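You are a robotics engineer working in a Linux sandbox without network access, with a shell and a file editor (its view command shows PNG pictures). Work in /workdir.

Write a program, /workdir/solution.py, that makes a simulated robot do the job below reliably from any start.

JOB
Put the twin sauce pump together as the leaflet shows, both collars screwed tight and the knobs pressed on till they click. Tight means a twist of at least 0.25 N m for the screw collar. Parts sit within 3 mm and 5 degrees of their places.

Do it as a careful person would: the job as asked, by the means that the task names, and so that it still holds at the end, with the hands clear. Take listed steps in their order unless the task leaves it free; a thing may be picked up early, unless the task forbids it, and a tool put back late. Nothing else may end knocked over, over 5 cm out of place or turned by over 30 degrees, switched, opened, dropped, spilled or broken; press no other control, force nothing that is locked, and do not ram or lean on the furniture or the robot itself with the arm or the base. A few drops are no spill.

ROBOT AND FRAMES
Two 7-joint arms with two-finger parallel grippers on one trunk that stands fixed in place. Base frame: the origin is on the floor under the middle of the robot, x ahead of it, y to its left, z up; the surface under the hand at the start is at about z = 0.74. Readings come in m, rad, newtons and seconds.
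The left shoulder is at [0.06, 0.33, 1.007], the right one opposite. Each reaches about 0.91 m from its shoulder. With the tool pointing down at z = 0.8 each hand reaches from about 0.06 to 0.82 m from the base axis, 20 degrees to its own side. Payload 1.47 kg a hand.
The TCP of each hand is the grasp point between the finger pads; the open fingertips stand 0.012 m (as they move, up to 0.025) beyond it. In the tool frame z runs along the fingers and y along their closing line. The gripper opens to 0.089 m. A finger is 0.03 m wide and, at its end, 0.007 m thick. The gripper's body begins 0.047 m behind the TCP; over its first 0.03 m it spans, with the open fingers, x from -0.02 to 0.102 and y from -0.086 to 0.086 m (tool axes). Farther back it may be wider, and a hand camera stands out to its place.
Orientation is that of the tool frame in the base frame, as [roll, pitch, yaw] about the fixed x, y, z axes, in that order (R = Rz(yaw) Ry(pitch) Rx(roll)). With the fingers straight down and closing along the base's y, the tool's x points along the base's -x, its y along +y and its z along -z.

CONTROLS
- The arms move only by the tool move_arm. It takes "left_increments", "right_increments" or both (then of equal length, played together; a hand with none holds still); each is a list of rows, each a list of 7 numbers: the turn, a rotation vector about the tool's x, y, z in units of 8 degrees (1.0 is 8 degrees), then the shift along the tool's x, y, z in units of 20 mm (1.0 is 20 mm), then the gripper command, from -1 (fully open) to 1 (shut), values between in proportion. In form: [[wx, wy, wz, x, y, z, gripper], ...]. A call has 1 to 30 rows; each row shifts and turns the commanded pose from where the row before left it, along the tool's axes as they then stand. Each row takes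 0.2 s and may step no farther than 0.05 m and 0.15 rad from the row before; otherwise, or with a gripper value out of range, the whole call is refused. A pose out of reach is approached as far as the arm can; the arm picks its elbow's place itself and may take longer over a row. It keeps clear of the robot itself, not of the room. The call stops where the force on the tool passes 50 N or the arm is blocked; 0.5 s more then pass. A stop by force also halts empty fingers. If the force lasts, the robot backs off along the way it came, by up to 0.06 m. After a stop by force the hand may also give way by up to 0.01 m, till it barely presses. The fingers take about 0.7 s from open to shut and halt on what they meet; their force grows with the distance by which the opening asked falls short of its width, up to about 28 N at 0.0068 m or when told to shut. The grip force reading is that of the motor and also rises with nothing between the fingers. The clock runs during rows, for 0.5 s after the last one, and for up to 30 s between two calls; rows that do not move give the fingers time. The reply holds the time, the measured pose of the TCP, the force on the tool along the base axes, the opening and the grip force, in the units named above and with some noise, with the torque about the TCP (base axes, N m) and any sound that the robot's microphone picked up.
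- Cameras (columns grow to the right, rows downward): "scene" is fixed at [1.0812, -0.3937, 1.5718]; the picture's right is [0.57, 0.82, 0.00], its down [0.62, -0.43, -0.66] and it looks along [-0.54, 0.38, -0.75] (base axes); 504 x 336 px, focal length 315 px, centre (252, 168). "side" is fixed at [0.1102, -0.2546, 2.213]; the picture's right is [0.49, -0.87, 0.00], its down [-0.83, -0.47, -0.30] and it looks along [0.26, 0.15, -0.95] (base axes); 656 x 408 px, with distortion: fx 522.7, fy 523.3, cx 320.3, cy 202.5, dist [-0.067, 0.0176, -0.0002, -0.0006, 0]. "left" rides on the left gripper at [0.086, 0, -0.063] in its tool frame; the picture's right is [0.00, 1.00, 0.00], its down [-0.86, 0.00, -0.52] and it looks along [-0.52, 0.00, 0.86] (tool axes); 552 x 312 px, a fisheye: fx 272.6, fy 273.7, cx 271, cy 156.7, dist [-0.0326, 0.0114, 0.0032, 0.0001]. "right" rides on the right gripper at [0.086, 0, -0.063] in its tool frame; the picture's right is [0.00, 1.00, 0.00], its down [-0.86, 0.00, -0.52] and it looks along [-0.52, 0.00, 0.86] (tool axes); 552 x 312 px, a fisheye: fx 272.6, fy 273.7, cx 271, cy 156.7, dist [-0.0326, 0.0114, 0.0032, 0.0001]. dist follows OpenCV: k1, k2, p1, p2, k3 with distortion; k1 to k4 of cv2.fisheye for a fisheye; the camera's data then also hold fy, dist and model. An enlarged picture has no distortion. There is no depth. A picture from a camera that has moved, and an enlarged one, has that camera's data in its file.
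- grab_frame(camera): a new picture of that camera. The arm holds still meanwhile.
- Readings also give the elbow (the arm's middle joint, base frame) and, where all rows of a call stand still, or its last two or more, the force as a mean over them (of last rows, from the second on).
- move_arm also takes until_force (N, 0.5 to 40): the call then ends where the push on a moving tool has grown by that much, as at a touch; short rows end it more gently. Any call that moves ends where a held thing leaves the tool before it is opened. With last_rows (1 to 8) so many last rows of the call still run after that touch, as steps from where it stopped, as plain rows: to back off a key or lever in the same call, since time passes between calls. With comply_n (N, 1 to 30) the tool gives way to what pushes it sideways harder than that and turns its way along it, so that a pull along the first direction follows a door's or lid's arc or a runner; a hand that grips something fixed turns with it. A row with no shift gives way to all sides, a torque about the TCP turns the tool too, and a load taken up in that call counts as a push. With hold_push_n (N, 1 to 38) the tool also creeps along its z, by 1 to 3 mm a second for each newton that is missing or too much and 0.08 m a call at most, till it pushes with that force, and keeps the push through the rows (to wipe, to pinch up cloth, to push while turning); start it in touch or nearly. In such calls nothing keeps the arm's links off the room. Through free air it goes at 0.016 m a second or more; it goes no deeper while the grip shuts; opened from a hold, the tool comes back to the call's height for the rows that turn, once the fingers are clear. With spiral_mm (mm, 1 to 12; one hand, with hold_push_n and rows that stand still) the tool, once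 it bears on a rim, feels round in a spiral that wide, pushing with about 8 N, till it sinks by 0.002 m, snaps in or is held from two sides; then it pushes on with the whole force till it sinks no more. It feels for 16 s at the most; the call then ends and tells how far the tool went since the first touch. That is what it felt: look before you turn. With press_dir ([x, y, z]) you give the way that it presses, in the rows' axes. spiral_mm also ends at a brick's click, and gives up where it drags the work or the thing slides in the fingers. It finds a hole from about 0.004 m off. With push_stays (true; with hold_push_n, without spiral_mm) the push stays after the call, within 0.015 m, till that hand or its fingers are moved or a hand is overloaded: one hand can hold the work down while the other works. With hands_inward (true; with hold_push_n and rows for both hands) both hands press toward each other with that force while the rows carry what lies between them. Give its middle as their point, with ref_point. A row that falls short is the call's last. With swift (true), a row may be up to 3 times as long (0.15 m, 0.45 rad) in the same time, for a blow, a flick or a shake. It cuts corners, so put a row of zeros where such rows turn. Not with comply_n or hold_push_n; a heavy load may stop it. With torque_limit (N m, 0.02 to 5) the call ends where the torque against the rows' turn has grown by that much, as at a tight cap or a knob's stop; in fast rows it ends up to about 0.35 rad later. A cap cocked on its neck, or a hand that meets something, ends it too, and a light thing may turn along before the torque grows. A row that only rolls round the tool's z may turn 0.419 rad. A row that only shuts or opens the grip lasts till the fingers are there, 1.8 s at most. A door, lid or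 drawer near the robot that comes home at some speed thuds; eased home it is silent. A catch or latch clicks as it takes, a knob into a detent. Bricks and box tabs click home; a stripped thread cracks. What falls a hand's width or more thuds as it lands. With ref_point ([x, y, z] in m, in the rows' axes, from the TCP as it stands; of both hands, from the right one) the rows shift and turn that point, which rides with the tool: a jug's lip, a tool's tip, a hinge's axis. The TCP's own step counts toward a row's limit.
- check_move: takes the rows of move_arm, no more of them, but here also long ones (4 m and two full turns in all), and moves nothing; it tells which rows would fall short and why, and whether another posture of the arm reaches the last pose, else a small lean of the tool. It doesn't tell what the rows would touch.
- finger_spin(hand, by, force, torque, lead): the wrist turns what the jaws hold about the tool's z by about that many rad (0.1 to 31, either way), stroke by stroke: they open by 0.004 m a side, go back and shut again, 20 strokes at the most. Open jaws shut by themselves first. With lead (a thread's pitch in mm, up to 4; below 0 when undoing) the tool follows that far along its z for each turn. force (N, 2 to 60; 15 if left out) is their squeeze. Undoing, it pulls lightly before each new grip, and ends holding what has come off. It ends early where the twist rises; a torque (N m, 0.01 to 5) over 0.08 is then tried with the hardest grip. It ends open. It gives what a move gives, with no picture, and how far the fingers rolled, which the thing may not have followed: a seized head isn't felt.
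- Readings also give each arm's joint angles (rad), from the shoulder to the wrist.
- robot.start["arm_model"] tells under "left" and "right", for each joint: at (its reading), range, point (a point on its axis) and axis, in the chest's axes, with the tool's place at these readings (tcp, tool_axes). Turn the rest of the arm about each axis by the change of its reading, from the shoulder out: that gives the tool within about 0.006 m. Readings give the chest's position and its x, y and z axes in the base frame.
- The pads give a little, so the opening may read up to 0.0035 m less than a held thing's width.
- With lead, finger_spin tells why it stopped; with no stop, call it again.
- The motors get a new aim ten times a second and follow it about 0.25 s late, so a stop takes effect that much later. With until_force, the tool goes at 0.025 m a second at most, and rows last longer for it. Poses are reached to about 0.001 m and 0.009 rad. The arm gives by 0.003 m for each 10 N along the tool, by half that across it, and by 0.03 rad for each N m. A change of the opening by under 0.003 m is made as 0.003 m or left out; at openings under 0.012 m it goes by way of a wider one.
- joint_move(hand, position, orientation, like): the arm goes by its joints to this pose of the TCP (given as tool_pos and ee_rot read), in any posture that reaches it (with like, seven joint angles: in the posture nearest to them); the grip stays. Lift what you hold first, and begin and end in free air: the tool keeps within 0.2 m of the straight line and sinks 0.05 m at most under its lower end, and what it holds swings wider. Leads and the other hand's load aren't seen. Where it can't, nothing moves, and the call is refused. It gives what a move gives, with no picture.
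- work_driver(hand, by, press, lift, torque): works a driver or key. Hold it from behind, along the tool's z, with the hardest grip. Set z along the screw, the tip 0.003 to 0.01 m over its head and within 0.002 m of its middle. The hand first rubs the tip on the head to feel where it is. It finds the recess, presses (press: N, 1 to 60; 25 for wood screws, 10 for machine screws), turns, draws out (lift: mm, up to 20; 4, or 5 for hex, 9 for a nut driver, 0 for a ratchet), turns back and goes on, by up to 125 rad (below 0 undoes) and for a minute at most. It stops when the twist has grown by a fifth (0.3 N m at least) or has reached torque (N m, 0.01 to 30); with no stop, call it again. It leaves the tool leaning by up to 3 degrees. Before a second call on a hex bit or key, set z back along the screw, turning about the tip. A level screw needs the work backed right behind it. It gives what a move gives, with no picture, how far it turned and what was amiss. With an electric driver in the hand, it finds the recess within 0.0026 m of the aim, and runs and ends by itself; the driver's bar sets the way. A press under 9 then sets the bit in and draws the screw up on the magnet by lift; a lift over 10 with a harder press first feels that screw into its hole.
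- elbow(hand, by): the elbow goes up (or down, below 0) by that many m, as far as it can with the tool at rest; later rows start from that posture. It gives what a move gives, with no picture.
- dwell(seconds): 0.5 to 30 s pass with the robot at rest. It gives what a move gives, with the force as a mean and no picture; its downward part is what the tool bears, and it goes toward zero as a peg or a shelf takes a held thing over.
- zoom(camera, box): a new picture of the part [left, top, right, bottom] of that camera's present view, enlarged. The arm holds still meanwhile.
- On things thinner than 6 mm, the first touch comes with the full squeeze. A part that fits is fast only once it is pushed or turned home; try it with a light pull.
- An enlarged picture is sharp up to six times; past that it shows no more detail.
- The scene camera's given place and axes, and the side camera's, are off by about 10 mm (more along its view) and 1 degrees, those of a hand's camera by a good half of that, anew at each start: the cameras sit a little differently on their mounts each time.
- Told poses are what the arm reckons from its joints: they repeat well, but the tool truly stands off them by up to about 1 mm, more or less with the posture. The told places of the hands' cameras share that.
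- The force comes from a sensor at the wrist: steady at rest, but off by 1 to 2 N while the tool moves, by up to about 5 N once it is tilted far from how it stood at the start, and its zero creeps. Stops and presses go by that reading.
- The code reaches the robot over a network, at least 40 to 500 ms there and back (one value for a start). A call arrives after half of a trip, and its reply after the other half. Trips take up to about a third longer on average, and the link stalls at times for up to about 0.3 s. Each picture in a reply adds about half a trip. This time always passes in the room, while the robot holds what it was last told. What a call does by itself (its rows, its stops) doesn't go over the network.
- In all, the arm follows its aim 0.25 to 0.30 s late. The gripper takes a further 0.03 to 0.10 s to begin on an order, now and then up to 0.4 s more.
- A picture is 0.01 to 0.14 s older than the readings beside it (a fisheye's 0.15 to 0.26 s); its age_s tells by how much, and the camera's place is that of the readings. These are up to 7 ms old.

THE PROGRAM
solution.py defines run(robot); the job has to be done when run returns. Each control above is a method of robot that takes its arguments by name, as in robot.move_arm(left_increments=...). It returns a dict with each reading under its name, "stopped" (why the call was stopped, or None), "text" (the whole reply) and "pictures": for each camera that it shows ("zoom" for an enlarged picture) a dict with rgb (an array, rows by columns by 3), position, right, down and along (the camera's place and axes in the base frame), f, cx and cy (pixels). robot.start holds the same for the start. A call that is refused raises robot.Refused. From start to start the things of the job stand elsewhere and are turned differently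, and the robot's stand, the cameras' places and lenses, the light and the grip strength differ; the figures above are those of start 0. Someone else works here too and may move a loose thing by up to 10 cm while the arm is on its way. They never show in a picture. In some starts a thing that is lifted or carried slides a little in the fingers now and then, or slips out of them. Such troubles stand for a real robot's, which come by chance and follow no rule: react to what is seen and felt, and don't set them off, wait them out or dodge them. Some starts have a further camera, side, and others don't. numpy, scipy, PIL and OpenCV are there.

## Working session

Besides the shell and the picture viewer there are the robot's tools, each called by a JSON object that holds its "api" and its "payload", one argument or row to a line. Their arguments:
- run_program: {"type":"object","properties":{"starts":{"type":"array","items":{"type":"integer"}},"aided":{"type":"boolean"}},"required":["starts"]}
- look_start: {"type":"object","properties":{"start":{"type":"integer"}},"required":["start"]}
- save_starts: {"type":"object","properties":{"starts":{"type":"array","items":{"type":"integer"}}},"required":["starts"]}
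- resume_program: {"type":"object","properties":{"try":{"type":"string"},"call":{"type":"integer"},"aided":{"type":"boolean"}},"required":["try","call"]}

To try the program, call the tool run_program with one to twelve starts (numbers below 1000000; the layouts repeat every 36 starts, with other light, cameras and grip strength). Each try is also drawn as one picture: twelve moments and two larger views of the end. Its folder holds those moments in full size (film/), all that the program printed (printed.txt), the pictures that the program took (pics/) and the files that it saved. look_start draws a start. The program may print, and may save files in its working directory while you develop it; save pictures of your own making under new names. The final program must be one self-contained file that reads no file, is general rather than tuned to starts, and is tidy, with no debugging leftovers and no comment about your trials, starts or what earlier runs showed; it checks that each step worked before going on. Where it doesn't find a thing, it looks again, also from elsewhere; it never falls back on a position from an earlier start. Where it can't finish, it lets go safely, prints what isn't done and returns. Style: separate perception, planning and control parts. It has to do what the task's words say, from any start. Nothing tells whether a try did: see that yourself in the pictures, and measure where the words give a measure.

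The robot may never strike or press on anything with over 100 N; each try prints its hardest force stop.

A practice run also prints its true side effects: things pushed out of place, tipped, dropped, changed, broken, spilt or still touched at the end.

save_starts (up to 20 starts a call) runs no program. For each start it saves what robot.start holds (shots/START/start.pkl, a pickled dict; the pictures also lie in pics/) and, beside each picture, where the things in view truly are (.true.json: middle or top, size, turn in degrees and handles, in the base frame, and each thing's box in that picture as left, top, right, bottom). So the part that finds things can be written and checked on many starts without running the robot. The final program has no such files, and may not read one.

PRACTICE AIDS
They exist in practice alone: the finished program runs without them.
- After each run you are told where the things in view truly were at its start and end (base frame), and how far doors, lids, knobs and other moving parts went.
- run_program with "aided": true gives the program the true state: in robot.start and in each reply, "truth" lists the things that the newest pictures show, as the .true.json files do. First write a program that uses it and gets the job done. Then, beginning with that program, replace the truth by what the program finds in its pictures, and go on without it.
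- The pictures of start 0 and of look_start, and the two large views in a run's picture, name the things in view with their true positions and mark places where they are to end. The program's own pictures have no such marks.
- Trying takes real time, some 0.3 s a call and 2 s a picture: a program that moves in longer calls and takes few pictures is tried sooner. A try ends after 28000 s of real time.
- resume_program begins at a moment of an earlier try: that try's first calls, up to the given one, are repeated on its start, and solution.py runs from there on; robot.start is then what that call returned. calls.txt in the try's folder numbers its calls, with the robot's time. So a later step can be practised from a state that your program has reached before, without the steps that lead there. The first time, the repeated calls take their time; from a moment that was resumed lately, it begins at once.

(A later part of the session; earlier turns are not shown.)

{"api": "run_program", "payload": {
  "starts": [4,9,14,15,19,22,25,27,31,12,6,21],
  "aided": true
}}

```text
start 4: the program ran to its end; ended at 106 s after 57 calls; force stops 0; side effects: none; picture: runs/013_start4/film.png
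truly, at the start (base frame, m): pump stand middle [0.645, 0.019, 0.762], turned 88.0 degrees; drip tray middle [0.472, -0.022, 0.749], turned -98.0 degrees; red tub middle [0.622, -0.204, 0.787], turned 145.0 degrees; spout lid middle [0.549, 0.444, 0.756], turned 164.0 degrees; pump barrel middle [0.405, 0.434, 0.794], turned -74.0 degrees; valve ball middle [0.435, 0.211, 0.768], turned -90.0 degrees; spring middle [0.67, 0.329, 0.758], turned 2.0 degrees; plunger middle [0.467, 0.13, 0.777], turned -123.0 degrees; brown tub middle [0.692, 0.24, 0.787], turned 21.0 degrees; spout lid middle [0.637, -0.322, 0.756], turned -90.0 degrees; pump barrel middle [0.374, -0.303, 0.794], turned -37.0 degrees; valve ball middle [0.435, -0.165, 0.768], turned -90.0 degrees; spring middle [0.526, -0.211, 0.758], turned -155.0 degrees; plunger middle [0.421, -0.41, 0.777], turned -97.0 degrees; screw collar middle [0.547, 0.208, 0.748], turned 121.0 degrees; push knob middle [0.865, 0.306, 0.749], turned 13.0 degrees
truly, at the end (base frame, m): pump stand middle [0.645, 0.019, 0.762], turned 88.0 degrees; drip tray middle [0.472, -0.022, 0.749], turned -98.0 degrees; red tub middle [0.622, -0.204, 0.787], turned 145.0 degrees; spout lid middle [0.549, 0.444, 0.756], turned 164.0 degrees; pump barrel middle [0.405, 0.434, 0.794], turned -74.0 degrees; valve ball middle [0.435, 0.211, 0.768], turned -90.0 degrees; spring middle [0.67, 0.329, 0.758], turned 2.0 degrees; plunger middle [0.467, 0.13, 0.777], turned -123.0 degrees; brown tub middle [0.692, 0.24, 0.787], turned 21.0 degrees; spout lid middle [0.637, -0.322, 0.756], turned -90.0 degrees; pump barrel middle [0.374, -0.303, 0.794], turned -37.0 degrees; valve ball middle [0.435, -0.165, 0.768], turned -90.0 degrees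; spring middle [0.526, -0.211, 0.758], turned -155.0 degrees; plunger middle [0.421, -0.41, 0.777], turned -97.0 degrees; screw collar middle [0.547, 0.208, 0.748], turned 121.0 degrees; push knob middle [0.865, 0.306, 0.749], turned 13.0 degrees

start 9: the program ran to its end; ended at 106 s after 57 calls; force stops 0; side effects: none; picture: runs/013_start9/film.png
truly, at the start (base frame, m): pump stand middle [0.656, 0.049, 0.762], turned -88.0 degrees; drip tray middle [0.493, 0.026, 0.749], turned -90.0 degrees; red tub middle [0.692, -0.19, 0.787], turned 88.0 degrees; spout lid middle [0.799, 0.467, 0.756], turned -159.0 degrees; pump barrel middle [0.459, 0.356, 0.794], turned 32.0 degrees; valve ball middle [0.501, 0.274, 0.768], turned -86.0 degrees; spring middle [0.427, 0.02, 0.758], turned 103.0 degrees; plunger middle [0.521, 0.215, 0.777], turned 103.0 degrees; brown tub middle [0.638, 0.471, 0.787], turned 61.0 degrees; spout lid middle [0.761, -0.382, 0.756], turned -24.0 degrees; pump barrel middle [0.587, -0.375, 0.794], turned 41.0 degrees; valve ball middle [0.468, -0.136, 0.768], turned -86.0 degrees; spring middle [0.616, -0.457, 0.758], turned -41.0 degrees; plunger middle [0.567, -0.141, 0.777], turned 167.0 degrees; screw collar middle [0.76, 0.244, 0.748], turned -5.0 degrees; push knob middle [0.58, 0.331, 0.749], turned -28.0 degrees
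truly, at the end (base frame, m): pump stand middle [0.656, 0.049, 0.762], turned -88.0 degrees; drip tray middle [0.493, 0.026, 0.749], turned -90.0 degrees; red tub middle [0.692, -0.19, 0.787], turned 88.0 degrees; spout lid middle [0.799, 0.467, 0.756], turned -159.0 degrees; pump barrel middle [0.459, 0.356, 0.794], turned 32.0 degrees; valve ball middle [0.501, 0.274, 0.768], turned -86.0 degrees; spring middle [0.427, 0.02, 0.758], turned 103.0 degrees; plunger middle [0.521, 0.215, 0.777], turned 103.0 degrees; brown tub middle [0.638, 0.471, 0.787], turned 61.0 degrees; spout lid middle [0.761, -0.382, 0.756], turned -24.0 degrees; pump barrel middle [0.587, -0.375, 0.794], turned 41.0 degrees; valve ball middle [0.468, -0.136, 0.768], turned -86.0 degrees; spring middle [0.616, -0.457, 0.758], turned -41.0 degrees; plunger middle [0.567, -0.141, 0.777], turned 167.0 degrees; screw collar middle [0.76, 0.244, 0.748], turned -5.0 degrees; push knob middle [0.58, 0.331, 0.749], turned -28.0 degrees

start 14: the program ran to its end; ended at 92 s after 57 calls; force stops 0; side effects: none; picture: runs/013_start14/film.png
truly, at the start (base frame, m): pump stand middle [0.62, 0.038, 0.762], turned -176.0 degrees; drip tray middle [0.44, -0.027, 0.749], turned -90.0 degrees; red tub middle [0.691, -0.284, 0.787], turned 15.0 degrees; spout lid middle [0.69, 0.413, 0.756], turned -173.0 degrees; pump barrel middle [0.58, 0.223, 0.794], turned -144.0 degrees; valve ball middle [0.404, 0.146, 0.768], turned -91.0 degrees; spring middle [0.409, 0.099, 0.758], turned -21.0 degrees; plunger middle [0.486, 0.227, 0.777], turned -132.0 degrees; brown tub middle [0.814, 0.256, 0.787], turned -176.0 degrees; spout lid middle [0.718, -0.459, 0.756], turned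 -16.0 degrees; pump barrel middle [0.54, -0.448, 0.794], turned 24.0 degrees; valve ball middle [0.418, -0.261, 0.768], turned -75.0 degrees; spring middle [0.525, -0.31, 0.758], turned 86.0 degrees; plunger middle [0.457, -0.169, 0.777], turned 146.0 degrees; screw collar middle [0.557, 0.314, 0.748], turned 128.0 degrees; push knob middle [0.46, 0.408, 0.749], turned 180.0 degrees
truly, at the end (base frame, m): pump stand middle [0.62, 0.038, 0.762], turned -176.0 degrees; drip tray middle [0.44, -0.027, 0.749], turned -90.0 degrees; red tub middle [0.691, -0.284, 0.787], turned 15.0 degrees; spout lid middle [0.69, 0.413, 0.756], turned -173.0 degrees; pump barrel middle [0.58, 0.223, 0.794], turned -144.0 degrees; valve ball middle [0.404, 0.146, 0.768], turned -91.0 degrees; spring middle [0.409, 0.099, 0.758], turned -21.0 degrees; plunger middle [0.486, 0.227, 0.777], turned -132.0 degrees; brown tub middle [0.814, 0.256, 0.787], turned -176.0 degrees; spout lid middle [0.718, -0.459, 0.756], turned -16.0 degrees; pump barrel middle [0.54, -0.448, 0.794], turned 24.0 degrees; valve ball middle [0.418, -0.261, 0.768], turned -75.0 degrees; spring middle [0.525, -0.31, 0.758], turned 86.0 degrees; plunger middle [0.457, -0.169, 0.777], turned 146.0 degrees; screw collar middle [0.557, 0.314, 0.748], turned 128.0 degrees; push knob middle [0.46, 0.408, 0.749], turned 180.0 degrees

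start 15: the program ran to its end; ended at 90 s after 57 calls; force stops 0; side effects: none; picture: runs/013_start15/film.png
truly, at the start (base frame, m): pump stand middle [0.661, -0.078, 0.762], turned -96.0 degrees; drip tray middle [0.479, -0.088, 0.749], turned -98.0 degrees; red tub middle [0.851, -0.406, 0.787], turned 44.0 degrees; spout lid middle [0.753, 0.271, 0.756], turned -86.0 degrees; pump barrel middle [0.596, 0.259, 0.794], turned 48.0 degrees; valve ball middle [0.467, 0.098, 0.768], turned -87.0 degrees; spring middle [0.667, 0.356, 0.758], turned 72.0 degrees; plunger middle [0.534, 0.151, 0.777], turned -54.0 degrees; brown tub middle [0.685, 0.15, 0.787], turned 13.0 degrees; spout lid middle [0.681, -0.524, 0.756], turned -88.0 degrees; pump barrel middle [0.522, -0.495, 0.794], turned 173.0 degrees; valve ball middle [0.496, -0.258, 0.768], turned -85.0 degrees; spring middle [0.664, -0.42, 0.758], turned 2.0 degrees; plunger middle [0.868, -0.312, 0.777], turned 98.0 degrees; screw collar middle [0.59, 0.113, 0.748], turned -90.0 degrees; push knob middle [0.486, 0.351, 0.749], turned 96.0 degrees
truly, at the end (base frame, m): pump stand middle [0.661, -0.078, 0.762], turned -96.0 degrees; drip tray middle [0.479, -0.088, 0.749], turned -98.0 degrees; red tub middle [0.851, -0.406, 0.787], turned 44.0 degrees; spout lid middle [0.753, 0.271, 0.756], turned -86.0 degrees; pump barrel middle [0.596, 0.259, 0.794], turned 48.0 degrees; valve ball middle [0.467, 0.098, 0.768], turned -87.0 degrees; spring middle [0.667, 0.356, 0.758], turned 72.0 degrees; plunger middle [0.534, 0.151, 0.777], turned -54.0 degrees; brown tub middle [0.685, 0.15, 0.787], turned 13.0 degrees; spout lid middle [0.681, -0.524, 0.756], turned -88.0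 degrees; pump barrel middle [0.522, -0.495, 0.794], turned 173.0 degrees; valve ball middle [0.496, -0.258, 0.768], turned -85.0 degrees; spring middle [0.664, -0.42, 0.758], turned 2.0 degrees; plunger middle [0.868, -0.312, 0.777], turned 98.0 degrees; screw collar middle [0.59, 0.113, 0.748], turned -90.0 degrees; push knob middle [0.486, 0.351, 0.749], turned 96.0 degrees

start 19: the program ran to its end; ended at 94 s after 57 calls; force stops 0; side effects: none; picture: runs/013_start19/film.png
truly, at the start (base frame, m): pump stand middle [0.664, -0.068, 0.762], turned -91.0 degrees; drip tray middle [0.478, -0.021, 0.749], turned -83.0 degrees; red tub middle [0.727, -0.289, 0.787], turned 45.0 degrees; spout lid middle [0.743, 0.331, 0.756], turned -76.0 degrees; pump barrel middle [0.56, 0.25, 0.794], turned -117.0 degrees; valve ball middle [0.48, 0.132, 0.768], turned -92.0 degrees; spring middle [0.424, 0.292, 0.758], turned -90.0 degrees; plunger middle [0.43, 0.208, 0.777], turned -93.0 degrees; brown tub middle [0.739, 0.183, 0.787], turned -79.0 degrees; spout lid middle [0.743, -0.495, 0.756], turned 62.0 degrees; pump barrel middle [0.581, -0.392, 0.794], turned 5.0 degrees; valve ball middle [0.485, -0.265, 0.768], turned -90.0 degrees; spring middle [0.555, -0.538, 0.758], turned 27.0 degrees; plunger middle [0.447, -0.454, 0.777], turned -161.0 degrees; screw collar middle [0.566, 0.159, 0.748], turned -75.0 degrees; push knob middle [0.55, 0.395, 0.749], turned -34.0 degrees
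truly, at the end (base frame, m): pump stand middle [0.664, -0.068, 0.762], turned -91.0 degrees; drip tray middle [0.478, -0.021, 0.749], turned -83.0 degrees; red tub middle [0.727, -0.289, 0.787], turned 45.0 degrees; spout lid middle [0.743, 0.331, 0.756], turned -76.0 degrees; pump barrel middle [0.56, 0.25, 0.794], turned -117.0 degrees; valve ball middle [0.48, 0.132, 0.768], turned -92.0 degrees; spring middle [0.424, 0.292, 0.758], turned -90.0 degrees; plunger middle [0.43, 0.208, 0.777], turned -93.0 degrees; brown tub middle [0.739, 0.183, 0.787], turned -79.0 degrees; spout lid middle [0.743, -0.495, 0.756], turned 62.0 degrees; pump barrel middle [0.581, -0.392, 0.794], turned 5.0 degrees; valve ball middle [0.485, -0.265, 0.768], turned -90.0 degrees; spring middle [0.555, -0.538, 0.758], turned 27.0 degrees; plunger middle [0.447, -0.454, 0.777], turned -161.0 degrees; screw collar middle [0.566, 0.159, 0.748], turned -75.0 degrees; push knob middle [0.55, 0.395, 0.749], turned -34.0 degrees

start 22: the program ran to its end; ended at 95 s after 57 calls; force stops 0; side effects: none; picture: runs/013_start22/film.png
truly, at the start (base frame, m): pump stand middle [0.7, 0.014, 0.762], turned -92.0 degrees; drip tray middle [0.509, 0.002, 0.749], turned -73.0 degrees; red tub middle [0.752, -0.193, 0.787], turned -162.0 degrees; spout lid middle [0.755, 0.393, 0.756], turned -49.0 degrees; pump barrel middle [0.462, 0.484, 0.794], turned -119.0 degrees; valve ball middle [0.481, 0.209, 0.768], turned -92.0 degrees; spring middle [0.463, 0.153, 0.758], turned -92.0 degrees; plunger middle [0.64, 0.354, 0.777], turned -101.0 degrees; brown tub middle [0.682, 0.241, 0.787], turned -17.0 degrees; spout lid middle [0.674, -0.322, 0.756], turned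 -92.0 degrees; pump barrel middle [0.834, -0.351, 0.794], turned 11.0 degrees; valve ball middle [0.479, -0.141, 0.768], turned -98.0 degrees; spring middle [0.56, -0.461, 0.758], turned 58.0 degrees; plunger middle [0.616, -0.225, 0.777], turned 20.0 degrees; screw collar middle [0.561, 0.22, 0.748], turned -178.0 degrees; push knob middle [0.563, 0.426, 0.749], turned -24.0 degrees
truly, at the end (base frame, m): pump stand middle [0.7, 0.014, 0.762], turned -92.0 degrees; drip tray middle [0.509, 0.002, 0.749], turned -73.0 degrees; red tub middle [0.752, -0.193, 0.787], turned -162.0 degrees; spout lid middle [0.755, 0.393, 0.756], turned -49.0 degrees; pump barrel middle [0.462, 0.484, 0.794], turned -119.0 degrees; valve ball middle [0.481, 0.209, 0.768], turned -92.0 degrees; spring middle [0.463, 0.153, 0.758], turned -92.0 degrees; plunger middle [0.64, 0.354, 0.777], turned -101.0 degrees; brown tub middle [0.682, 0.241, 0.787], turned -17.0 degrees; spout lid middle [0.674, -0.322, 0.756], turned -92.0 degrees; pump barrel middle [0.834, -0.351, 0.794], turned 11.0 degrees; valve ball middle [0.479, -0.141, 0.768], turned -98.0 degrees; spring middle [0.56, -0.461, 0.758], turned 58.0 degrees; plunger middle [0.616, -0.225, 0.777], turned 20.0 degrees; screw collar middle [0.561, 0.22, 0.748], turned -178.0 degrees; push knob middle [0.563, 0.426, 0.749], turned -24.0 degrees

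start 25: the program ran to its end; ended at 89 s after 57 calls; force stops 0; side effects: none; picture: runs/013_start25/film.png
truly, at the start (base frame, m): pump stand middle [0.516, -0.033, 0.762], turned -94.0 degrees; drip tray middle [0.329, -0.014, 0.749], turned 103.0 degrees; red tub middle [0.612, -0.261, 0.787], turned 92.0 degrees; spout lid middle [0.684, 0.355, 0.756], turned 15.0 degrees; pump barrel middle [0.286, 0.346, 0.794], turned -153.0 degrees; valve ball middle [0.335, 0.161, 0.768], turned -90.0 degrees; spring middle [0.507, 0.29, 0.758], turned 140.0 degrees; plunger middle [0.353, 0.408, 0.777], turned -92.0 degrees; brown tub middle [0.602, 0.177, 0.787], turned 24.0 degrees; spout lid middle [0.469, -0.446, 0.756], turned -118.0 degrees; pump barrel middle [0.322, -0.31, 0.799], turned -87.0 degrees; valve ball middle [0.312, -0.153, 0.768], turned -87.0 degrees; spring middle [0.693, -0.389, 0.758], turned -117.0 degrees; plunger middle [0.529, -0.213, 0.777], turned -46.0 degrees; screw collar middle [0.494, 0.155, 0.748], turned -69.0 degrees; push knob middle [0.414, 0.302, 0.749], turned -177.0 degrees
truly, at the end (base frame, m): pump stand middle [0.516, -0.033, 0.762], turned -94.0 degrees; drip tray middle [0.329, -0.014, 0.749], turned 103.0 degrees; red tub middle [0.612, -0.261, 0.787], turned 92.0 degrees; spout lid middle [0.684, 0.355, 0.756], turned 15.0 degrees; pump barrel middle [0.286, 0.346, 0.794], turned -153.0 degrees; valve ball middle [0.335, 0.161, 0.768], turned -90.0 degrees; spring middle [0.507, 0.29, 0.758], turned 140.0 degrees; plunger middle [0.353, 0.408, 0.777], turned -92.0 degrees; brown tub middle [0.602, 0.177, 0.787], turned 24.0 degrees; spout lid middle [0.469, -0.446, 0.756],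 turned -118.0 degrees; pump barrel middle [0.322, -0.31, 0.799], turned -87.0 degrees; valve ball middle [0.312, -0.153, 0.768], turned -87.0 degrees; spring middle [0.693, -0.389, 0.758], turned -117.0 degrees; plunger middle [0.529, -0.213, 0.777], turned -46.0 degrees; screw collar middle [0.494, 0.155, 0.748], turned -69.0 degrees; push knob middle [0.414, 0.302, 0.749], turned -177.0 degrees

start 27: the program ran to its end; ended at 89 s after 57 calls; force stops 0; side effects: none; picture: runs/013_start27/film.png
truly, at the start (base frame, m): pump stand middle [0.626, -0.006, 0.762], turned 7.0 degrees; drip tray middle [0.424, -0.083, 0.749], turned -77.0 degrees; red tub middle [0.663, -0.286, 0.787], turned 34.0 degrees; spout lid middle [0.569, 0.368, 0.756], turned -173.0 degrees; pump barrel middle [0.41, 0.252, 0.794], turned 13.0 degrees; valve ball middle [0.448, 0.101, 0.768], turned -87.0 degrees; spring middle [0.473, 0.36, 0.758], turned -7.0 degrees; plunger middle [0.447, 0.403, 0.777], turned -137.0 degrees; brown tub middle [0.67, 0.223, 0.787], turned -9.0 degrees; spout lid middle [0.637, -0.422, 0.756], turned -90.0 degrees; pump barrel middle [0.497, -0.363, 0.794], turned -12.0 degrees; valve ball middle [0.47, -0.273, 0.768], turned -96.0 degrees; spring middle [0.668, -0.57, 0.758], turned 18.0 degrees; plunger middle [0.523, -0.529, 0.777], turned 137.0 degrees; screw collar middle [0.778, 0.257, 0.748], turned -98.0 degrees; push knob middle [0.54, 0.174, 0.749], turned 30.0 degrees
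truly, at the end (base frame, m): pump stand middle [0.626, -0.006, 0.762], turned 7.0 degrees; drip tray middle [0.424, -0.083, 0.749], turned -77.0 degrees; red tub middle [0.663, -0.286, 0.787], turned 34.0 degrees; spout lid middle [0.569, 0.368, 0.756], turned -173.0 degrees; pump barrel middle [0.41, 0.252, 0.794], turned 13.0 degrees; valve ball middle [0.448, 0.101, 0.768], turned -87.0 degrees; spring middle [0.473, 0.36, 0.758], turned -7.0 degrees; plunger middle [0.447, 0.403, 0.777], turned -137.0 degrees; brown tub middle [0.67, 0.223, 0.787], turned -9.0 degrees; spout lid middle [0.637, -0.422, 0.756], turned -90.0 degrees; pump barrel middle [0.497, -0.363, 0.794], turned -12.0 degrees; valve ball middle [0.47, -0.273, 0.768], turned -96.0 degrees; spring middle [0.668, -0.57, 0.758], turned 18.0 degrees; plunger middle [0.523, -0.529, 0.777], turned 137.0 degrees; screw collar middle [0.778, 0.257, 0.748], turned -98.0 degrees; push knob middle [0.54, 0.174, 0.749], turned 30.0 degrees

start 31: the program ran to its end; ended at 106 s after 57 calls; force stops 0; side effects: none; picture: runs/013_start31/film.png
truly, at the start (base frame, m): pump stand middle [0.625, 0.069, 0.762], turned -172.0 degrees; drip tray middle [0.422, 0.104, 0.749], turned 85.0 degrees; red tub middle [0.682, -0.119, 0.787], turned -84.0 degrees; spout lid middle [0.591, 0.459, 0.756], turned 99.0 degrees; pump barrel middle [0.406, 0.471, 0.794], turned 32.0 degrees; valve ball middle [0.435, 0.261, 0.768], turned -90.0 degrees; spring middle [0.479, 0.424, 0.758], turned -104.0 degrees; plunger middle [0.467, 0.524, 0.777], turned -163.0 degrees; brown tub middle [0.668, 0.293, 0.787], turned -93.0 degrees; spout lid middle [0.801, -0.311, 0.756], turned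 5.0 degrees; pump barrel middle [0.497, -0.121, 0.794], turned -25.0 degrees; valve ball middle [0.43, -0.139, 0.768], turned -92.0 degrees; spring middle [0.53, -0.252, 0.758], turned -98.0 degrees; plunger middle [0.393, -0.209, 0.777], turned -48.0 degrees; screw collar middle [0.563, 0.297, 0.748], turned 122.0 degrees; push knob middle [0.802, 0.404, 0.749], turned -24.0 degrees
truly, at the end (base frame, m): pump stand middle [0.625, 0.069, 0.762], turned -172.0 degrees; drip tray middle [0.422, 0.104, 0.749], turned 85.0 degrees; red tub middle [0.682, -0.119, 0.787], turned -84.0 degrees; spout lid middle [0.591, 0.459, 0.756], turned 99.0 degrees; pump barrel middle [0.406, 0.471, 0.794], turned 32.0 degrees; valve ball middle [0.435, 0.261, 0.768], turned -90.0 degrees; spring middle [0.479, 0.424, 0.758], turned -104.0 degrees; plunger middle [0.467, 0.524, 0.777], turned -163.0 degrees; brown tub middle [0.668, 0.293, 0.787], turned -93.0 degrees; spout lid middle [0.801, -0.311, 0.756], turned 5.0 degrees; pump barrel middle [0.497, -0.121, 0.794], turned -25.0 degrees; valve ball middle [0.43, -0.139, 0.768], turned -92.0 degrees; spring middle [0.53, -0.252, 0.758], turned -98.0 degrees; plunger middle [0.393, -0.209, 0.777], turned -48.0 degrees; screw collar middle [0.563, 0.297, 0.748], turned 122.0 degrees; push knob middle [0.802, 0.404, 0.749], turned -24.0 degrees

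start 12: the program ran to its end; ended at 105 s after 57 calls; force stops 0; side effects: none; picture: runs/013_start12/film.png
truly, at the start (base frame, m): pump stand middle [0.646, -0.063, 0.762], turned 89.0 degrees; drip tray middle [0.483, -0.021, 0.749], turned -88.0 degrees; red tub middle [0.681, -0.324, 0.787], turned 4.0 degrees; spout lid middle [0.606, 0.358, 0.756], turned 141.0 degrees; pump barrel middle [0.576, 0.207, 0.794], turned -90.0 degrees; valve ball middle [0.411, 0.109, 0.768], turned -89.0 degrees; spring middle [0.559, 0.124, 0.758], turned 4.0 degrees; plunger middle [0.479, 0.295, 0.777], turned 33.0 degrees; brown tub middle [0.67, 0.138, 0.787], turned -90.0 degrees; spout lid middle [0.61, -0.509, 0.756], turned 45.0 degrees; pump barrel middle [0.469, -0.494, 0.794], turned 56.0 degrees; valve ball middle [0.429, -0.227, 0.768], turned -95.0 degrees; spring middle [0.839, -0.374, 0.758], turned -147.0 degrees; plunger middle [0.581, -0.273, 0.777], turned -47.0 degrees; screw collar middle [0.497, 0.195, 0.748], turned 38.0 degrees; push knob middle [0.748, 0.226, 0.749], turned -155.0 degrees
truly, at the end (base frame, m): pump stand middle [0.646, -0.063, 0.762], turned 89.0 degrees; drip tray middle [0.483, -0.021, 0.749], turned -88.0 degrees; red tub middle [0.681, -0.324, 0.787], turned 4.0 degrees; spout lid middle [0.606, 0.358, 0.756], turned 141.0 degrees; pump barrel middle [0.576, 0.207, 0.794], turned -90.0 degrees; valve ball middle [0.411, 0.109, 0.768], turned -89.0 degrees; spring middle [0.559, 0.124, 0.758], turned 4.0 degrees; plunger middle [0.479, 0.295, 0.777], turned 33.0 degrees; brown tub middle [0.67, 0.138, 0.787], turned -90.0 degrees; spout lid middle [0.61, -0.509, 0.756], turned 45.0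 degrees; pump barrel middle [0.469, -0.494, 0.794], turned 56.0 degrees; valve ball middle [0.429, -0.227, 0.768], turned -95.0 degrees; spring middle [0.839, -0.374, 0.758], turned -147.0 degrees; plunger middle [0.581, -0.273, 0.777], turned -47.0 degrees; screw collar middle [0.497, 0.195, 0.748], turned 38.0 degrees; push knob middle [0.748, 0.226, 0.749], turned -155.0 degrees

start 6: the program ran to its end; ended at 87 s after 57 calls; force stops 0; side effects: none; picture: runs/013_start6/film.png
truly, at the start (base frame, m): pump stand middle [0.54, 0.005, 0.762], turned -90.0 degrees; drip tray middle [0.372, 0.026, 0.749], turned -95.0 degrees; red tub middle [0.645, -0.221, 0.787], turned -174.0 degrees; spout lid middle [0.794, 0.414, 0.756], turned 107.0 degrees; pump barrel middle [0.403, 0.393, 0.794], turned 141.0 degrees; valve ball middle [0.352, 0.253, 0.768], turned -96.0 degrees; spring middle [0.556, 0.329, 0.758], turned -35.0 degrees; plunger middle [0.399, 0.195, 0.777], turned 149.0 degrees; brown tub middle [0.633, 0.213, 0.787], turned -16.0 degrees; spout lid middle [0.705, -0.349, 0.756], turned -99.0 degrees; pump barrel middle [0.331, -0.206, 0.794], turned -98.0 degrees; valve ball middle [0.385, -0.165, 0.768], turned -90.0 degrees; spring middle [0.548, -0.153, 0.758], turned -101.0 degrees; plunger middle [0.496, -0.281, 0.777], turned 71.0 degrees; screw collar middle [0.529, 0.221, 0.748], turned -20.0 degrees; push knob middle [0.66, 0.373, 0.749], turned -169.0 degrees
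truly, at the end (base frame, m): pump stand middle [0.54, 0.005, 0.762], turned -90.0 degrees; drip tray middle [0.372, 0.026, 0.749], turned -95.0 degrees; red tub middle [0.645, -0.221, 0.787], turned -174.0 degrees; spout lid middle [0.794, 0.414, 0.756], turned 107.0 degrees; pump barrel middle [0.403, 0.393, 0.794], turned 141.0 degrees; valve ball middle [0.352, 0.253, 0.768], turned -96.0 degrees; spring middle [0.556, 0.329, 0.758], turned -35.0 degrees; plunger middle [0.399, 0.195, 0.777], turned 149.0 degrees; brown tub middle [0.633, 0.213, 0.787], turned -16.0 degrees; spout lid middle [0.705, -0.349, 0.756], turned -99.0 degrees; pump barrel middle [0.331, -0.206, 0.794], turned -98.0 degrees; valve ball middle [0.385, -0.165, 0.768], turned -90.0 degrees; spring middle [0.548, -0.153, 0.758], turned -101.0 degrees; plunger middle [0.496, -0.281, 0.777], turned 71.0 degrees; screw collar middle [0.529, 0.221, 0.748], turned -20.0 degrees; push knob middle [0.66, 0.373, 0.749], turned -169.0 degrees

start 21: the program ran to its end; ended at 110 s after 57 calls; force stops 0; side effects: none; picture: runs/013_start21/film.png
truly, at the start (base frame, m): pump stand middle [0.609, -0.078, 0.762], turned -93.0 degrees; drip tray middle [0.436, -0.096, 0.749], turned -78.0 degrees; red tub middle [0.67, -0.292, 0.787], turned -90.0 degrees; spout lid middle [0.648, 0.298, 0.756], turned -97.0 degrees; pump barrel middle [0.498, 0.223, 0.794], turned 109.0 degrees; valve ball middle [0.427, 0.069, 0.768], turned -87.0 degrees; spring middle [0.454, 0.283, 0.758], turned -123.0 degrees; plunger middle [0.648, 0.393, 0.777], turned -91.0 degrees; brown tub middle [0.641, 0.158, 0.787], turned 88.0 degrees; spout lid middle [0.85, -0.389, 0.756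], turned 94.0 degrees; pump barrel middle [0.623, -0.386, 0.794], turned 95.0 degrees; valve ball middle [0.502, -0.314, 0.768], turned -106.0 degrees; spring middle [0.466, -0.258, 0.758], turned 34.0 degrees; plunger middle [0.757, -0.282, 0.777], turned 26.0 degrees; screw collar middle [0.535, 0.133, 0.748], turned 173.0 degrees; push knob middle [0.733, 0.112, 0.749], turned -109.0 degrees
truly, at the end (base frame, m): pump stand middle [0.609, -0.078, 0.762], turned -93.0 degrees; drip tray middle [0.436, -0.096, 0.749], turned -78.0 degrees; red tub middle [0.67, -0.292, 0.787], turned -90.0 degrees; spout lid middle [0.648, 0.298, 0.756], turned -97.0 degrees; pump barrel middle [0.498, 0.223, 0.794], turned 109.0 degrees; valve ball middle [0.427, 0.069, 0.768], turned -87.0 degrees; spring middle [0.454, 0.283, 0.758], turned -123.0 degrees; plunger middle [0.648, 0.393, 0.777], turned -91.0 degrees; brown tub middle [0.641, 0.158, 0.787], turned 88.0 degrees; spout lid middle [0.85, -0.389, 0.756], turned 94.0 degrees; pump barrel middle [0.623, -0.386, 0.794], turned 95.0 degrees; valve ball middle [0.502, -0.314, 0.768], turned -106.0 degrees; spring middle [0.466, -0.258, 0.758], turned 34.0 degrees; plunger middle [0.757, -0.282, 0.777], turned 26.0 degrees; screw collar middle [0.535, 0.133, 0.748], turned 173.0 degrees; push knob middle [0.733, 0.112, 0.749], turned -109.0 degrees
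```

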